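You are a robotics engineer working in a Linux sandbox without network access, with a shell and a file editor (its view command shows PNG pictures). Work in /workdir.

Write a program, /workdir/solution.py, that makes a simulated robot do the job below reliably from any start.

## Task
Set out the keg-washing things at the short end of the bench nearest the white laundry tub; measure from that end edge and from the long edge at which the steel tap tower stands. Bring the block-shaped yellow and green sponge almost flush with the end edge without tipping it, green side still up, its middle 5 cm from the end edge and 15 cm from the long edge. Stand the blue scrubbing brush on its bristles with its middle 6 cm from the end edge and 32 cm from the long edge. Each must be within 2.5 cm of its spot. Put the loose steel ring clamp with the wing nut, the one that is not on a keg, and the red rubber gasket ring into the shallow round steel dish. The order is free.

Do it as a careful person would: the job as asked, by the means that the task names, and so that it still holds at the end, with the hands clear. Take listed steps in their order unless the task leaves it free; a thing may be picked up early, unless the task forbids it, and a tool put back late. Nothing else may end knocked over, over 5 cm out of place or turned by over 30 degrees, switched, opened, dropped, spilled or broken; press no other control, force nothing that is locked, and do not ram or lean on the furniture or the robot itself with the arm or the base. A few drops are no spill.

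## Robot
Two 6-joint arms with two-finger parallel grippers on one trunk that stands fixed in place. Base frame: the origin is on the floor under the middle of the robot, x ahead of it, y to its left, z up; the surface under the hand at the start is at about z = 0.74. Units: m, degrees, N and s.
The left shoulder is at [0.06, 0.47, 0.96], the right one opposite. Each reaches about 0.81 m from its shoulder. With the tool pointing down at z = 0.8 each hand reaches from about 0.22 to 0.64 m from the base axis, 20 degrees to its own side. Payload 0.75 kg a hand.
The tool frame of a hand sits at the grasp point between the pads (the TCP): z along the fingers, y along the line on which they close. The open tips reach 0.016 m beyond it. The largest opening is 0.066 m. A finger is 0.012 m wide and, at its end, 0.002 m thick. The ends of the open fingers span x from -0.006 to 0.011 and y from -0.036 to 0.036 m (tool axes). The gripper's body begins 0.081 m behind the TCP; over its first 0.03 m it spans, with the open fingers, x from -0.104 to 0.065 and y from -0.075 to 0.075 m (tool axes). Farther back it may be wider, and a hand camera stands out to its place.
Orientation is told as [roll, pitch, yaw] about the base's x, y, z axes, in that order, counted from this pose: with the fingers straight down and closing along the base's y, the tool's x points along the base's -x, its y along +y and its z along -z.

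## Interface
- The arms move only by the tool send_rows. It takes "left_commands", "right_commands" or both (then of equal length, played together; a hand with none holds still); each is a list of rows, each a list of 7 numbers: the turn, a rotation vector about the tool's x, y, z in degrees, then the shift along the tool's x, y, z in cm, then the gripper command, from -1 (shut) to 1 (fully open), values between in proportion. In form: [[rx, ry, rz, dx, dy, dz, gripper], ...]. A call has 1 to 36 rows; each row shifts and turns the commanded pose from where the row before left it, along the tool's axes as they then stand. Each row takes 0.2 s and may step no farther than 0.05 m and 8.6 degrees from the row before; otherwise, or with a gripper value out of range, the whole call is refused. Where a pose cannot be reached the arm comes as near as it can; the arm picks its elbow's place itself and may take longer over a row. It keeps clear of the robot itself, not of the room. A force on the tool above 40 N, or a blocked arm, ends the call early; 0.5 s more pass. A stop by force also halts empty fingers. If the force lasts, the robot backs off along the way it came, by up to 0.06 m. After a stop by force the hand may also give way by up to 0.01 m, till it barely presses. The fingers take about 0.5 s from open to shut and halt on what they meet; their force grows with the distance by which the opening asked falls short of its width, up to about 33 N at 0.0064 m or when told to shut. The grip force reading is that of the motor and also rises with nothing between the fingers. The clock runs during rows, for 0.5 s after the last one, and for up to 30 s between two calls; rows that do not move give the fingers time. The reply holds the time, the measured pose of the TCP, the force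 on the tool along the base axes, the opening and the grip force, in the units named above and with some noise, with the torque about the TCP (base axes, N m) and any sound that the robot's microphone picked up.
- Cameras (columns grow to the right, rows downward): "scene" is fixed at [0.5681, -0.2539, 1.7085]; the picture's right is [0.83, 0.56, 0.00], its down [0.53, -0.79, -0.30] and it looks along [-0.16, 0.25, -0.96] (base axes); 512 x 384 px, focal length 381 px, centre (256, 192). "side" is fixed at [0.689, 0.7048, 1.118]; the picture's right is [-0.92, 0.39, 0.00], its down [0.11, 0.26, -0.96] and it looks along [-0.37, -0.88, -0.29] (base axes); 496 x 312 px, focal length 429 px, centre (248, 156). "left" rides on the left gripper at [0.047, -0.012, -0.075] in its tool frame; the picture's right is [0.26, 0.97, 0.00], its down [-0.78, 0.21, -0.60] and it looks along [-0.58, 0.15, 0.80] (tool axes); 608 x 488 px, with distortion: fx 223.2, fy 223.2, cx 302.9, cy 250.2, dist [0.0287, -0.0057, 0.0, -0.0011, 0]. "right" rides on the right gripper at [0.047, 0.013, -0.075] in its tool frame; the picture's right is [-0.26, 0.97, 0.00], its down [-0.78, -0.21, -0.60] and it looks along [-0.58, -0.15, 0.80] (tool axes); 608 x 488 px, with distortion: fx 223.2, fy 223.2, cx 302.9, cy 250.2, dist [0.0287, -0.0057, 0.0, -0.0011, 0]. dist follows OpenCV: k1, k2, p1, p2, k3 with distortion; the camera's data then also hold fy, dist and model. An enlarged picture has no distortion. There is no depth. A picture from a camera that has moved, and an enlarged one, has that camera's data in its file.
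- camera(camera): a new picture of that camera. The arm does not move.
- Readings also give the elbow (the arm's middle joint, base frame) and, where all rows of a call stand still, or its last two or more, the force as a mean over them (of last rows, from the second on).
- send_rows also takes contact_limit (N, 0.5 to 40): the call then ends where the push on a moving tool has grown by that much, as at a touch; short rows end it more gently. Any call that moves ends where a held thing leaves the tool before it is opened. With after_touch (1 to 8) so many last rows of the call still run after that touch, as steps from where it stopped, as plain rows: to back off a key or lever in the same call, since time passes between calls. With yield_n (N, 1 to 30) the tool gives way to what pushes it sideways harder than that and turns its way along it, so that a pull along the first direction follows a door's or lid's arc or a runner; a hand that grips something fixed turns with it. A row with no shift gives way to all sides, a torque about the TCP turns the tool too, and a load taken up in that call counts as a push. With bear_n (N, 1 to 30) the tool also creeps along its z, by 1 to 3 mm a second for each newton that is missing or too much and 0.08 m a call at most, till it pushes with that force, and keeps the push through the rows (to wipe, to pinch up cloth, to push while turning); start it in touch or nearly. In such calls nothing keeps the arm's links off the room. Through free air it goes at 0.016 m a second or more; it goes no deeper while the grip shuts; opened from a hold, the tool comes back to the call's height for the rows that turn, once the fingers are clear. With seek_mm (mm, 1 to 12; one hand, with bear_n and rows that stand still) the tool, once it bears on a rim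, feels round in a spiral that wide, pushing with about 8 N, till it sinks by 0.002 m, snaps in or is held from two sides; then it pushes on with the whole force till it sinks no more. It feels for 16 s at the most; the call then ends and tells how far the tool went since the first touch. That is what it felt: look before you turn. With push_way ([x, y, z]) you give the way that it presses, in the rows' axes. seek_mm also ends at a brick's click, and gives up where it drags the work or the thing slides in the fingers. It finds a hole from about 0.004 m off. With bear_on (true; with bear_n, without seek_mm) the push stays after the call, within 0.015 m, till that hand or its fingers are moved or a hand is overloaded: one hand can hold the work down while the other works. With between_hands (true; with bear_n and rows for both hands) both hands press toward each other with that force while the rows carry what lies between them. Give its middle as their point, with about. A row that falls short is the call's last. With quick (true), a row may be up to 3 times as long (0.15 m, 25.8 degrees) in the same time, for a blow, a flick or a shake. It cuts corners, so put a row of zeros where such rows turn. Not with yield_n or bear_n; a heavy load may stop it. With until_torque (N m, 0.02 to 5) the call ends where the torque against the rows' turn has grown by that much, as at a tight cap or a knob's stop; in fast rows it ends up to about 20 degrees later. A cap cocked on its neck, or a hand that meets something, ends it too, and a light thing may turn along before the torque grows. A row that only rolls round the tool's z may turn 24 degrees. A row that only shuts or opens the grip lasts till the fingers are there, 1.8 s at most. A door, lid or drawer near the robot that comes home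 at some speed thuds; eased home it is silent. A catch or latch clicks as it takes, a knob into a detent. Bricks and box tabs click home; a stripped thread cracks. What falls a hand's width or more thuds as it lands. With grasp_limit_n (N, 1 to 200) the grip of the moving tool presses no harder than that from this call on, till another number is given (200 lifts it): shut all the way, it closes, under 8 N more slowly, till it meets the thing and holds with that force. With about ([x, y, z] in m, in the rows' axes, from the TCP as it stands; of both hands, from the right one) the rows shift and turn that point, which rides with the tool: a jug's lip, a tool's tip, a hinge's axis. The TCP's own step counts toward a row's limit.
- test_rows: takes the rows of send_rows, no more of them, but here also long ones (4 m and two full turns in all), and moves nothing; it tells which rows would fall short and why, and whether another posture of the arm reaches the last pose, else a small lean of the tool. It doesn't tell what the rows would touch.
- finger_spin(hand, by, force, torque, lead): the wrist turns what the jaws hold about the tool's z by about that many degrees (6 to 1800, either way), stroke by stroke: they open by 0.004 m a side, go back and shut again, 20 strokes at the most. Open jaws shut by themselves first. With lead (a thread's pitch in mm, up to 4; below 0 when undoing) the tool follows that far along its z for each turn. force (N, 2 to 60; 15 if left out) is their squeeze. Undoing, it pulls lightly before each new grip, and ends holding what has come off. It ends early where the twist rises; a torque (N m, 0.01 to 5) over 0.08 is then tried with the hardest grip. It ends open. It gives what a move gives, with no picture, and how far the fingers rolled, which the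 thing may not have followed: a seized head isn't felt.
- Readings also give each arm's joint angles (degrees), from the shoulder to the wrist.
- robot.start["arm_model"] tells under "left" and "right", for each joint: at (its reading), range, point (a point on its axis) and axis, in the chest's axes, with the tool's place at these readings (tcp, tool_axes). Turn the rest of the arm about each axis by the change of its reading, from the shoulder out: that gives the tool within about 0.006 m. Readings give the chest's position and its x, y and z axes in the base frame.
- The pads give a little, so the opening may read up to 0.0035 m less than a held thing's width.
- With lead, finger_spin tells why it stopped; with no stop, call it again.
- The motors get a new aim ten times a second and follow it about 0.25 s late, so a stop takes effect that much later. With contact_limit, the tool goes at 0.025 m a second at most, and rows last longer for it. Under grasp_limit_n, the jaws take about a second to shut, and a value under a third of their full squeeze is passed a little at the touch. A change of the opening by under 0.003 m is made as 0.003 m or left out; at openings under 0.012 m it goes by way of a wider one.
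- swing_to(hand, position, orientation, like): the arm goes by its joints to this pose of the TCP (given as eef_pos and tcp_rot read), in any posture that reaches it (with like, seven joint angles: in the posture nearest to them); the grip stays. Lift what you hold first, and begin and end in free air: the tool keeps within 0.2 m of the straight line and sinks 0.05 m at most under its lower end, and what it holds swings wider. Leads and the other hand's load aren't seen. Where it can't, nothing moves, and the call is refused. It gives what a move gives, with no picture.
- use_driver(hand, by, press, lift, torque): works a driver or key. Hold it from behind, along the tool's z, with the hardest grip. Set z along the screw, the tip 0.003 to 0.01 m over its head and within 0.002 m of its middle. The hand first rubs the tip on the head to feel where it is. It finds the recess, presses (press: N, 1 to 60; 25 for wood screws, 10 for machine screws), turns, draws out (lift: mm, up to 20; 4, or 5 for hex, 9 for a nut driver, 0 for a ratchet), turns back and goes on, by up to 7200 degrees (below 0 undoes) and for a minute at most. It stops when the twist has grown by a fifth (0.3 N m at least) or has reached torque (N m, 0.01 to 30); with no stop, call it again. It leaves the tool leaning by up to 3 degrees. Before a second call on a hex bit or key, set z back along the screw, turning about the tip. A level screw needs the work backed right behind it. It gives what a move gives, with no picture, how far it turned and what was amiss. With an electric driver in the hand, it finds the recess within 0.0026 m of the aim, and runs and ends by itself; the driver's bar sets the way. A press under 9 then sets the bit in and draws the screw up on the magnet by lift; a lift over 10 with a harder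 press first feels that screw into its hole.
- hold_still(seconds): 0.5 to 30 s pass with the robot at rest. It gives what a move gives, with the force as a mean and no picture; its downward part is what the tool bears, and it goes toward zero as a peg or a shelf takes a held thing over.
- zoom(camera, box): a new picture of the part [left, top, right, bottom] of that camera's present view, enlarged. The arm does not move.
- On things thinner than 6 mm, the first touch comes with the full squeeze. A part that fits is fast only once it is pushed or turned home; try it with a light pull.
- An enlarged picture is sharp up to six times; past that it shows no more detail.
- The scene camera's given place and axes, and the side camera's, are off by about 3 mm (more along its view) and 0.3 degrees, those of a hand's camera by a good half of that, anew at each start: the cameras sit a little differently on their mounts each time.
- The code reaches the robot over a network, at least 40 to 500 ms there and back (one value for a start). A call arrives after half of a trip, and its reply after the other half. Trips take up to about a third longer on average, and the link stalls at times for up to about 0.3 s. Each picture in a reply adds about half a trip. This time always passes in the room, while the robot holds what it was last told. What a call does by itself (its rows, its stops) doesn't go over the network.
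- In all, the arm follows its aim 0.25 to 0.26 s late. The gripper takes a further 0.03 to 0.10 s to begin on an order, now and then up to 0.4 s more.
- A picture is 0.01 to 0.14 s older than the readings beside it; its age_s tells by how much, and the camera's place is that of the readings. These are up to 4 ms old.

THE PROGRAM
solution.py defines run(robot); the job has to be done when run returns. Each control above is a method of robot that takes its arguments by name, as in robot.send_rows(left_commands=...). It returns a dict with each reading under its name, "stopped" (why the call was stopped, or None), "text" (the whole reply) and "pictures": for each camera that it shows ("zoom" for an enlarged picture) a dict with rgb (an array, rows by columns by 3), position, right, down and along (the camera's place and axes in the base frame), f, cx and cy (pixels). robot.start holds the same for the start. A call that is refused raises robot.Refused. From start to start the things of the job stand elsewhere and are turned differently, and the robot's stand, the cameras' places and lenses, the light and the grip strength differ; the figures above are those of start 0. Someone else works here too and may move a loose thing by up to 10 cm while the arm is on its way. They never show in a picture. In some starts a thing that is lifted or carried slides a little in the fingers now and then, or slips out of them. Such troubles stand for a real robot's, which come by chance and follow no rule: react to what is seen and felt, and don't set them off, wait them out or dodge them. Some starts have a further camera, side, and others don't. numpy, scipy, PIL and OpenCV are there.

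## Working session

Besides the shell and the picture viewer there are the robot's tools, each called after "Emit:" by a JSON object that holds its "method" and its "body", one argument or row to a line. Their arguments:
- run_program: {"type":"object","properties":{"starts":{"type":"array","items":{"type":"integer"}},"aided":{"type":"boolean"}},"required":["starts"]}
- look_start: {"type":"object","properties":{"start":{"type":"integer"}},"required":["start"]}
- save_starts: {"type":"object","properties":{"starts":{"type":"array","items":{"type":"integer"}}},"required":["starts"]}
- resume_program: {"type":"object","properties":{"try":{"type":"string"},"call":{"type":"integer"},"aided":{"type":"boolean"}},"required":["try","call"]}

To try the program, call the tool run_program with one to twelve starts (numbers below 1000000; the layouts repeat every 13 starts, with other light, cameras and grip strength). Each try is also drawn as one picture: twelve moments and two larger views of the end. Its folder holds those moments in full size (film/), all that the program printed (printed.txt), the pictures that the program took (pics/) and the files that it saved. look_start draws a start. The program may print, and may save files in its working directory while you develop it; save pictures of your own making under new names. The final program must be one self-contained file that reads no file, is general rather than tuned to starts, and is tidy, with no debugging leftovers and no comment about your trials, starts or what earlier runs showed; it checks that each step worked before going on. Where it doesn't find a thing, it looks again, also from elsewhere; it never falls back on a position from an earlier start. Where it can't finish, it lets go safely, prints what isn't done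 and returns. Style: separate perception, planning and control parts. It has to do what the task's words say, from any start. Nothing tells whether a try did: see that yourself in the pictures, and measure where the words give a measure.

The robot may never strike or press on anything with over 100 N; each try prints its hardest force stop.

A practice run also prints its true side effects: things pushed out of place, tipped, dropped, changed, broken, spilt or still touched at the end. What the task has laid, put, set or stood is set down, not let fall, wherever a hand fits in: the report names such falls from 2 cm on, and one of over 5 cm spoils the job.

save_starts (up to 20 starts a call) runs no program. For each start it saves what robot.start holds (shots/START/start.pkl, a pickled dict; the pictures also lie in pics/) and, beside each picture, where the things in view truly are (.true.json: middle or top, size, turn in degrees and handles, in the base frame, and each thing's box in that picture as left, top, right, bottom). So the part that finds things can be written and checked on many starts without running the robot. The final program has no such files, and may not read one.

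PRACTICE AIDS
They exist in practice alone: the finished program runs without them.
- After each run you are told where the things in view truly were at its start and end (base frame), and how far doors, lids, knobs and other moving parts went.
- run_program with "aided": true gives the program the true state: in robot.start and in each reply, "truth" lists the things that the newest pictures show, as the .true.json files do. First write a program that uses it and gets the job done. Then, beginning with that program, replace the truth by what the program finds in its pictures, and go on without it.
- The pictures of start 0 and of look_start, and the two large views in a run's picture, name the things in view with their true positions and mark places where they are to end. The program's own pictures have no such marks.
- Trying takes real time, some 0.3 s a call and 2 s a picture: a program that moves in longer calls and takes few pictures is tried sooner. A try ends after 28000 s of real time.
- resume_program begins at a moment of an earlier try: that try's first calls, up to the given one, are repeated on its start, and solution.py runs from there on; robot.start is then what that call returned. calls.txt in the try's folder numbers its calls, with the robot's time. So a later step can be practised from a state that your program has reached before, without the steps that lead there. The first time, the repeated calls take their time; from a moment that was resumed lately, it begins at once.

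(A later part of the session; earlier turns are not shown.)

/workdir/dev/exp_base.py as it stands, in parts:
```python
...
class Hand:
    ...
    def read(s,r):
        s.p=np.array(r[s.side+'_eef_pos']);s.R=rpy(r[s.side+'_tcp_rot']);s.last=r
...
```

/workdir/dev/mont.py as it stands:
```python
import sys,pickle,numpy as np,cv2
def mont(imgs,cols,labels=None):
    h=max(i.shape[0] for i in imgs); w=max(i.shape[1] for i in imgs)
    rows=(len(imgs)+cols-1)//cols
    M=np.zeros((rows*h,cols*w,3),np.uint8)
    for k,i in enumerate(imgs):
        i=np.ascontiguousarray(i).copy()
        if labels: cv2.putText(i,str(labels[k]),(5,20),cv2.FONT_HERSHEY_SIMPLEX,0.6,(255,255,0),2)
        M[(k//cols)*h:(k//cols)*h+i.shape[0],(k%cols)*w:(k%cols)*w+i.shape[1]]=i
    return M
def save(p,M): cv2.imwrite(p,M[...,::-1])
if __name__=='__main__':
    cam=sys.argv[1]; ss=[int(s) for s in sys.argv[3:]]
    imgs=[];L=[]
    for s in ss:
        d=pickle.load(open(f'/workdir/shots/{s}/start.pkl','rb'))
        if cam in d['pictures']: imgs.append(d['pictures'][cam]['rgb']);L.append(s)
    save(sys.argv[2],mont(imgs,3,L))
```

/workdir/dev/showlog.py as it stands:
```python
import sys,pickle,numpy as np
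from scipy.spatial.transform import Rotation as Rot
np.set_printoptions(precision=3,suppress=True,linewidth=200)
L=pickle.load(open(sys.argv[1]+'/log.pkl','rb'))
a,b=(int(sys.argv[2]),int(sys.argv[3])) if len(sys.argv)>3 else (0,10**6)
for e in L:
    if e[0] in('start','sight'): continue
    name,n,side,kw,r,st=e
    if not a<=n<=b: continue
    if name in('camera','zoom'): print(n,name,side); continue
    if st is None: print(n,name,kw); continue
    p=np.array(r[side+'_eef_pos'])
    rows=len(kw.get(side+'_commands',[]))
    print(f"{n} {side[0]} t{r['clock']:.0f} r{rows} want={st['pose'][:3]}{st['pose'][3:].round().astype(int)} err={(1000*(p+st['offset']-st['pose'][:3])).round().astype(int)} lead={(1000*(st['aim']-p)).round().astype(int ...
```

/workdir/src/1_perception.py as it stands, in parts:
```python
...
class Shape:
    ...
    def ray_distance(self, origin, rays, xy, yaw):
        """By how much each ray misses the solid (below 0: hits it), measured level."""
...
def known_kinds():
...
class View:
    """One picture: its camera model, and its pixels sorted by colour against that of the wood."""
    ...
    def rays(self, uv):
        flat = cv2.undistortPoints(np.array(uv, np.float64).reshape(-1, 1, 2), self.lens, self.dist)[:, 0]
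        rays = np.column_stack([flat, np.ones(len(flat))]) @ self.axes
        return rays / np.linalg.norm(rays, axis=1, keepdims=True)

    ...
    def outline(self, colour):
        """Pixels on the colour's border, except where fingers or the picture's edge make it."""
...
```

```bash
cd /workdir; head -12 runs/008_start0/printed.txt; python dev/showlog.py runs/008_start0 0 92
```

```text
  survey dish=[ 0.633 -0.151]/0/1.00 gasket=[ 0.443 -0.214]/0/1.00 clamp=[ 0.353 -0.307]/162/0.89 brush=[0.605 0.058]/0/1.00 sponge=[0.386 0.106]/-1/0.99
  MOVE gasket right [  0.443  -0.187   0.756 -15.     28.      0.   ] [ 0.623 -0.145  0.76  15.    28.     0.   ] 0.8
  sight gasket score=0.74 d=[-20.   2.] turn=[-2.7 -2.7  1. ] off=[11.   5.1  5.5] match=1.00
  sight gasket score=0.76 d=[ 2. -4.] turn=[-1.1  1.  -0. ] off=[-0.6  3.7 -2.5] match=0.97
  pick height 0.0032
  grip gasket 0.0104
  sight dish score=0.30 d=[2. 0.] turn=[-0.8 -0.7 -0.1] off=[-4.4 -0.8 -3.8] match=0.93
  place height 0.0023
  survey dish=[ 0.627 -0.15 ]/0/0.95 gasket=[ 0.63  -0.169]/0/1.00 clamp=[ 0.353 -0.307]/162/0.89 brush=[0.605 0.058]/0/1.00 sponge=[0.386 0.106]/-1/0.99
  MOVE clamp right [  0.355  -0.274   0.76  -12.663  20.      0.   ] [ 0.589 -0.125  0.764 60.    20.     0.   ] 4.3
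  sight clamp score=0.64 d=[-20.   8.] turn=[-1.1 -1.9  3.6] off=[10.4 -2.1  4.5] match=0.88
  sight clamp score=0.56 d=[ 0. -6.] turn=[-0.2 -0.2  0.9] off=[-0.9  6.  -1.6] match=0.86
1 l t4 r14 want=[0.24 0.47 1.05][0 0 0] err=[ 1  2 -2] lead=[-1 -2  2] F=[ 9 -2  5] w=66.1 g=0 
2 r t7 r7 want=[ 0.15 -0.17  1.05][0 0 0] err=[ 1  2 -3] lead=[-1 -2  4] F=[ 5 14  6] w=66.1 g=0 
3 camera scene
4 r t12 r13 want=[ 0.425 -0.182  0.856][-15  28   0] err=[-2 -1 -2] lead=[ 2  1 -3] F=[-10 -10   3] w=36.1 g=0 
5 camera right
6 r t14 r5 want=[ 0.434 -0.184  0.823][-15  28   0] err=[4 4 5] lead=[-2 -3 -7] F=[2 5 6] w=36.1 g=0 
7 r t15 r5 want=[ 0.443 -0.187  0.791][-15  28   0] err=[1 0 0] lead=[-3 -3 -7] F=[1 2 5] w=36.1 g=0 
8 camera right
9 r t17 r3 want=[ 0.443 -0.187  0.776][-15  28   0] err=[0 1 0] lead=[-3 -4 -8] F=[3 3 5] w=36.1 g=0 
10 r t19 r3 want=[ 0.443 -0.187  0.764][-15  28   0] err=[0 1 0] lead=[-3 -5 -7] F=[3 4 4] w=36.1 g=0 
11 r t20 r2 want=[ 0.443 -0.187  0.76 ][-15  28   0] err=[0 0 0] lead=[-3 -5 -8] F=[3 4 6] w=36.1 g=0 
12 r t21 r2 want=[ 0.443 -0.187  0.756][-15  28   0] err=[0 0 4] lead=[ -3  -5 -11] F=[-4  1 14] w=36.4 g=1 
13 r t22 r2 want=[ 0.443 -0.187  0.752][-15  28   0] err=[0 0 7] lead=[ -3  -5 -15] F=[-8 -5 21] w=37.2 g=4 
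14 r t23 r1 want=[ 0.443 -0.187  0.759][-15  28   0] err=[0 0 0] lead=[-3 -5 -9] F=[-6 -4 11] w=36.4 g=1 
15 r t25 r4 want=[ 0.443 -0.187  0.759][-15  28   0] err=[ 0 -2  0] lead=[-4 -2 -9] F=[-4 -4 11] w=10.4 g=33 
16 r t26 r5 want=[ 0.443 -0.187  0.774][-15  28   0] err=[-5 -4  3] lead=[ 5  4 13] F=[ -2  -4 -10] w=10.4 g=33 
17 r t28 r4 want=[ 0.473 -0.18   0.786][-10  28   0] err=[-2  0 10] lead=[ 2  0 -4] F=[-12  -9   4] w=10.4 g=33 
18 r t30 r4 want=[ 0.503 -0.173  0.799][-5 28  0] err=[ 0  0 -1] lead=[ 2  0 -2] F=[-12 -10   5] w=10.4 g=33 
19 r t31 r4 want=[ 0.533 -0.166  0.812][ 0 28  0] err=[-1  1  1] lead=[ 3 -2 -3] F=[-15 -11   2] w=10.4 g=33 
20 r t33 r4 want=[ 0.563 -0.159  0.812][ 5 28  0] err=[ 0  1 -1] lead=[ 3 -2 -2] F=[-17 -11   3] w=10.4 g=34 
21 r t34 r4 want=[ 0.593 -0.152  0.812][10 28  0] err=[ 0  0 -1] lead=[ 3 -2 -2] F=[-19 -12   2] w=10.4 g=33 
22 r t36 r4 want=[ 0.623 -0.145  0.812][15 28  0] err=[ 0  0 -1] lead=[ 3 -1  0] F=[-13  -7   4] w=10.4 g=33 
23 r t37 r2 want=[ 0.623 -0.145  0.812][15 28  0] err=[ 0  0 -1] lead=[ 2 -1  1] F=[-15  -9   2] w=10.4 g=33 
24 camera right
25 r t39 r4 want=[ 0.623 -0.145  0.786][15 28  0] err=[-3  1 -7] lead=[ 3 -1 -1] F=[-21 -12   4] w=10.4 g=33 
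26 r t40 r2 want=[ 0.623 -0.145  0.786][15 28  0] err=[ 0  1 -2] lead=[ 3 -2  1] F=[-22 -12   2] w=10.4 g=33 
27 r t41 r2 want=[ 0.623 -0.145  0.774][15 28  0] err=[1 1 3] lead=[ 2 -3 -3] F=[-14  -9   4] w=10.4 g=33 
28 r t42 r2 want=[ 0.623 -0.145  0.77 ][15 28  0] err=[2 1 2] lead=[ 0 -4 -5] F=[-4 -2  5] w=10.4 g=33 
29 r t44 r2 want=[ 0.623 -0.145  0.766][15 28  0] err=[2 1 4] lead=[-1 -4 -7] F=[4 3 4] w=10.4 g=33 
30 r t45 r2 want=[ 0.623 -0.145  0.762][15 28  0] err=[1 1 4] lead=[-1 -4 -7] F=[6 3 4] w=10.4 g=33 
31 r t46 r2 want=[ 0.623 -0.145  0.758][15 28  0] err=[1 0 5] lead=[-2 -4 -7] F=[5 3 6] w=10.4 g=33 
32 r t47 r2 want=[ 0.623 -0.145  0.754][15 28  0] err=[2 1 8] lead=[ -3  -5 -11] F=[7 4 8] w=10.4 g=33 
33 r t48 r2 want=[ 0.623 -0.145  0.75 ][15 28  0] err=[ 3  1 12] lead=[ -5  -6 -15] F=[ 9  7 11] w=10.4 g=33 
34 r t49 r1 want=[ 0.623 -0.145  0.762][15 28  0] err=[3 1 0] lead=[-5 -6 -9] F=[23 14  3] w=10.4 g=33 
35 r t51 r4 want=[ 0.623 -0.145  0.762][15 28  0] err=[3 0 0] lead=[-5 -4 -9] F=[7 3 4] w=22.4 g=0 
36 r t53 r6 want=[ 0.623 -0.145  0.788][15 28  0] err=[ -7  -4 -11] lead=[ 7  4 27] F=[-4 -4 -9] w=22.4 g=0 
37 r t54 r5 want=[ 0.623 -0.145  0.815][15 28  0] err=[1 1 0] lead=[ 7  2 27] F=[-6 -1 -8] w=22.4 g=0 
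38 r t59 r20 want=[ 0.15 -0.17  1.05][0 0 0] err=[2 4 3] lead=[-2 -4  3] F=[ 4 10  1] w=22.4 g=0 
39 camera scene
40 r t64 r11 want=[ 0.342 -0.271  0.863][-13  20   0] err=[1 3 2] lead=[-1 -3 -7] F=[2 4 7] w=40.6 g=0 
41 camera right
42 r t66 r5 want=[ 0.349 -0.272  0.829][-13  20   0] err=[1 1 0] lead=[-2 -5 -8] F=[2 3 7] w=40.6 g=0 
43 r t68 r4 want=[ 0.355 -0.274  0.795][-13  20   0] err=[ 0  1 -1] lead=[-2 -6 -7] F=[3 4 6] w=40.6 g=0 
44 camera right
45 r t69 r3 want=[ 0.355 -0.274  0.78 ][-13  20   0] err=[1 1 0] lead=[-4 -7 -7] F=[2 4 6] w=40.6 g=0 
46 r t71 r3 want=[ 0.355 -0.274  0.768][-13  20   0] err=[ 1 -1  0] lead=[-4 -6 -7] F=[3 4 6] w=40.6 g=0 
47 r t72 r2 want=[ 0.355 -0.274  0.764][-13  20   0] err=[ 0 -2 -1] lead=[-4 -4 -6] F=[0 0 6] w=40.6 g=0 
48 r t73 r2 want=[ 0.355 -0.274  0.76 ][-13  20   0] err=[ 0 -1  0] lead=[-4 -4 -7] F=[-4 -3 14] w=39.8 g=0 
49 r t74 r2 want=[ 0.355 -0.274  0.756][-13  20   0] err=[ 0 -1  4] lead=[ -4  -4 -11] F=[-11  -7  27] w=38.6 g=0 
50 r t75 r2 want=[ 0.355 -0.274  0.752][-13  20   0] err=[ 0 -1  9] lead=[ -4  -3 -16] F=[0 1 1] w=40.6 g=0 stopped in row 2 (right hand): the force on the tool passed its limit at 43 N (the readings are from after the stop); the commanded pose is now the me
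51 r t77 r6 want=[ 0.356 -0.274  0.794][-12  21   1] err=[-3 -3  8] lead=[3 3 8] F=[  2   1 -10] w=40.6 g=0 
52 r t79 r4 want=[ 0.356 -0.274  0.827][-12  21   1] err=[-1 -2 -1] lead=[ 5  4 10] F=[ -3  -3 -12] w=40.6 g=0 
53 r t80 r4 want=[ 0.356 -0.274  0.86 ][-12  21   1] err=[ 1  0 -1] lead=[ 3  5 10] F=[ -2  -1 -11] w=40.6 g=0 
54 r t84 r11 want=[ 0.15 -0.17  1.05][0 0 0] err=[ 0 -2  7] lead=[0 2 3] F=[ -1  -9 -10] w=40.6 g=0 
55 r t84 r0 want=[ 0.15 -0.17  1.05][0 0 0] err=[0 0 0] lead=[ 0  0 10] F=[0 1 8] w=40.6 g=0 
56 camera scene
57 r t89 r11 want=[ 0.352 -0.269  0.863][-28  20   0] err=[-1  0 -6] lead=[1 0 1] F=[2 3 8] w=40.6 g=0 
58 camera right
59 r t91 r4 want=[ 0.358 -0.272  0.829][-28  20   0] err=[2 0 0] lead=[0 0 0] F=[3 3 6] w=40.6 g=0 
60 r t93 r4 want=[ 0.364 -0.275  0.795][-28  20   0] err=[0 2 0] lead=[ 0 -2  0] F=[3 5 7] w=40.6 g=0 
61 camera right
62 r t94 r3 want=[ 0.364 -0.275  0.78 ][-28  20   0] err=[1 0 0] lead=[-1 -2  0] F=[3 3 5] w=40.6 g=0 
63 r t96 r3 want=[ 0.364 -0.275  0.768][-28  20   0] err=[ 0 -1 -1] lead=[-1 -2  1] F=[3 5 5] w=40.6 g=0 
64 r t97 r2 want=[ 0.364 -0.275  0.764][-28  20   0] err=[-1 -1  0] lead=[ 0 -1  0] F=[2 3 6] w=40.6 g=0 
65 r t98 r2 want=[ 0.364 -0.275  0.76 ][-28  20   0] err=[-1 -2  0] lead=[1 1 0] F=[-1  1  9] w=40.3 g=0 
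66 r t99 r2 want=[ 0.364 -0.275  0.756][-28  20   0] err=[-1 -1  4] lead=[ 1  1 -3] F=[-5 -1 21] w=38.9 g=0 
67 r t100 r2 want=[ 0.364 -0.275  0.752][-28  20   0] err=[ 0 -1  8] lead=[ 1  1 -7] F=[-11  -5  30] w=38.1 g=0 
68 r t101 r1 want=[ 0.364 -0.275  0.76 ][-28  20   0] err=[ 0 -1  0] lead=[ 0  1 -9] F=[-16  -8  37] w=37.8 g=0 
69 r t104 r4 want=[ 0.364 -0.275  0.76 ][-28  20   0] err=[-1 -1  0] lead=[ 1  2 -9] F=[-3  0  1] w=9.2 g=33 
70 r t105 r5 want=[ 0.364 -0.275  0.778][-28  20   0] err=[-4 -4 16] lead=[4 4 0] F=[  4   4 -13] w=9.2 g=33 
71 r t107 r4 want=[ 0.392 -0.257  0.788][-17  20   0] err=[-5 -4 14] lead=[ 5  4 -9] F=[-9 -7  4] w=9.2 g=33 
72 r t109 r5 want=[ 0.419 -0.238  0.797][-6 20  0] err=[ 1  1 -1] lead=[ 4  4 -8] F=[-11  -9   2] w=9.2 g=33 
73 r t110 r4 want=[ 0.447 -0.22   0.807][ 5 20  0] err=[-2  1  0] lead=[ 5  3 -8] F=[-13  -8   0] w=9.2 g=32 
74 r t112 r4 want=[ 0.475 -0.201  0.816][16 20  0] err=[ 0  1 -1] lead=[ 5  2 -7] F=[-15 -11   0] w=9.2 g=33 
75 r t113 r4 want=[ 0.503 -0.183  0.816][27 20  0] err=[-1  1  0] lead=[ 6  1 -7] F=[-13  -9   0] w=9.2 g=33 
76 r t115 r4 want=[ 0.531 -0.164  0.816][38 20  0] err=[ 0 -2 -1] lead=[ 6  2 -6] F=[-18 -11  -1] w=9.2 g=33 
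77 r t116 r4 want=[ 0.558 -0.146  0.816][49 20  0] err=[1 0 0] lead=[ 6  2 -6] F=[-20 -12   0] w=9.2 g=32 
78 r t118 r4 want=[ 0.586 -0.127  0.816][60 20  0] err=[ 1  1 -2] lead=[ 5  1 -4] F=[-27 -15   1] w=9.2 g=33 
79 r t119 r2 want=[ 0.586 -0.127  0.816][60 20  0] err=[ 1  1 -2] lead=[ 3  0 -2] F=[8 4 0] w=9.2 g=33 
80 camera right
81 r t121 r4 want=[ 0.586 -0.127  0.79 ][60 20  0] err=[-6 -1 -4] lead=[ 6  1 -4] F=[-25 -15   2] w=9.2 g=33 
82 r t122 r2 want=[ 0.586 -0.127  0.79 ][60 20  0] err=[ 1  1 -1] lead=[ 5  0 -3] F=[-29 -15   0] w=9.2 g=33 
83 r t124 r2 want=[ 0.586 -0.127  0.778][60 20  0] err=[1 0 3] lead=[ 4  0 -6] F=[-10  -5   2] w=9.2 g=33 
84 r t125 r2 want=[ 0.586 -0.127  0.774][60 20  0] err=[3 1 3] lead=[ 1 -1 -9] F=[7 3 3] w=9.2 g=33 
85 r t126 r2 want=[ 0.586 -0.127  0.77 ][60 20  0] err=[ 0 -1  0] lead=[ 3  0 -6] F=[10  6  2] w=9.2 g=33 
86 r t127 r2 want=[ 0.586 -0.127  0.766][60 20  0] err=[-1 -1  1] lead=[ 4  1 -7] F=[-15  -8   4] w=9.2 g=33 
87 r t128 r2 want=[ 0.586 -0.127  0.762][60 20  0] err=[ 0 -1  4] lead=[  3   1 -10] F=[-24 -13   6] w=9.5 g=33 
88 r t129 r2 want=[ 0.586 -0.127  0.758][60 20  0] err=[2 0 7] lead=[  2   0 -13] F=[-24 -13  10] w=9.5 g=33 
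89 r t130 r1 want=[ 0.586 -0.127  0.765][60 20  0] err=[2 0 0] lead=[ 1  0 -9] F=[5 3 5] w=9.5 g=33 
90 r t132 r4 want=[ 0.586 -0.127  0.765][60 20  0] err=[2 0 0] lead=[ 1  1 -9] F=[-4 -3  2] w=22.4 g=0 
91 r t134 r6 want=[ 0.586 -0.127  0.792][60 20  0] err=[-4 -3  2] lead=[ 4  3 14] F=[27 14 -6] w=22.4 g=0 
92 r t136 r4 want=[ 0.586 -0.127  0.819][60 20  0] err=[-3 -2 -5] lead=[ 7  5 19] F=[-5 -3 -9] w=22.4 g=0 
```

View /workdir/runs/008_start0/film.png

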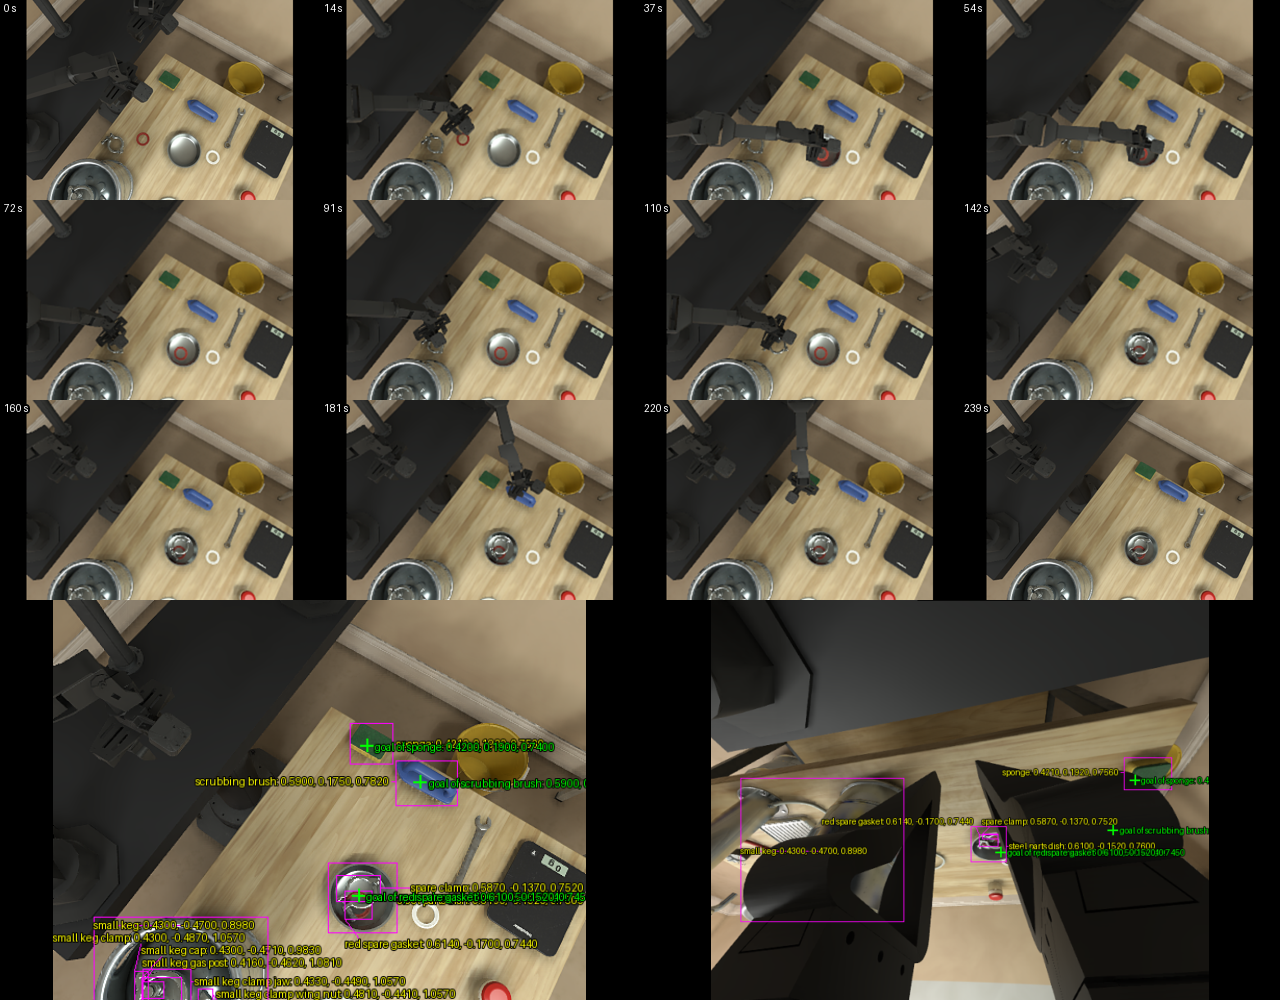

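```bash
cd /workdir; cat dev/vis.py; cat > dev/sights.py <<'EOF'
import sys,pickle; sys.path.insert(0,'/workdir/dev')
from mont import *
exec(''.join(open(f'/workdir/src/{f}.py').read() for f in ('0_head','1_perception')))
K=known_kinds()
L=pickle.load(open(sys.argv[1]+'/log.pkl','rb'))
want=sys.argv[2].split(',') if len(sys.argv)>2 else None
ims=[];lab=[]
for e in L:
    if e[0]=='camera' and e[2]!='scene': last=e
    if e[0]=='sight' and (not want or e[1] in want or str(last[1]) in want):
        v=View(last[4]['pictures'][last[2]]); v.origin,v.axes=e[2],e[3]
        k=K[e[1]]; img=v.rgb.copy()
        for u,w in v.outline(k.colour).astype(int): img[w,u]=(255,255,0)
        uv=np.argwhere(np.ones((122,152)))[:,::-1]*4.
        d=k.shape.ray_distance(v.origin,v.rays(uv),e[4],e[5]).reshape(122,152)
        d=cv2.warpAffine(d.astype(np.float32),np.array([[4.,0,0],[0,4,0]]),(608,488),borderMode=cv2.BORDER_REPLICATE)
        for sgn in (-1e-4,1e-4):
            cs,_=cv2.findContours((d<sgn).astype(np.uint8),cv2.RETR_LIST,cv2.CHAIN_APPROX_NONE); cv2.drawContours(img,cs,-1,(255,0,255),1)
        ims.append(img); lab.append(f'{last[1]} {e[1]}')
save('/tmp/a.png',mont(ims[:6],min(3,(len(ims)+1)//2) if len(ims)>2 else 2,lab))
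EOF
python dev/sights.py runs/008_start0 dish,58,61
```

```text
def overlay(view,kind,th,colour=None,half=None,scale=4):
    I=view.rgb.copy(); H,W=I.shape[:2]
    c=view.pixels(above(th.xy,kind.level))
    if half:
        u0,v0=int(np.clip(c[0]-half,0,W-2*half)),int(np.clip(c[1]-half,0,H-2*half)); sl=(slice(v0,v0+2*half),slice(u0,u0+2*half))
    else: u0=v0=0; sl=(slice(0,H),slice(0,W))
    J=cv2.resize(I[sl],None,fx=scale,fy=scale,interpolation=cv2.INTER_CUBIC)
    J[cv2.resize(view.seen[sl],J.shape[1::-1],interpolation=cv2.INTER_NEAREST)==0,2]=90
    for u,v in view.outline(colour or kind.colour):
        a,b=int((u-u0+.5)*scale),int((v-v0+.5)*scale)
        if 0<=a<J.shape[1] and 0<=b<J.shape[0]: J[b,a]=(255,0,255)
    uu,vv=np.meshgrid((np.arange(J.shape[1])+.5)/scale-.5+u0,(np.arange(J.shape[0])+.5)/scale-.5+v0)
    d=kind.shape.ray_distance(view.origin,view.rays(np.stack([uu,vv],-1).reshape(-1,2)),th.xy,th.yaw).reshape(uu.shape)<0
    J[cv2.morphologyEx(d.astype(np.uint8),cv2.MORPH_GRADIENT,np.ones((2,2)))>0]=(0,255,255)
    return J
```

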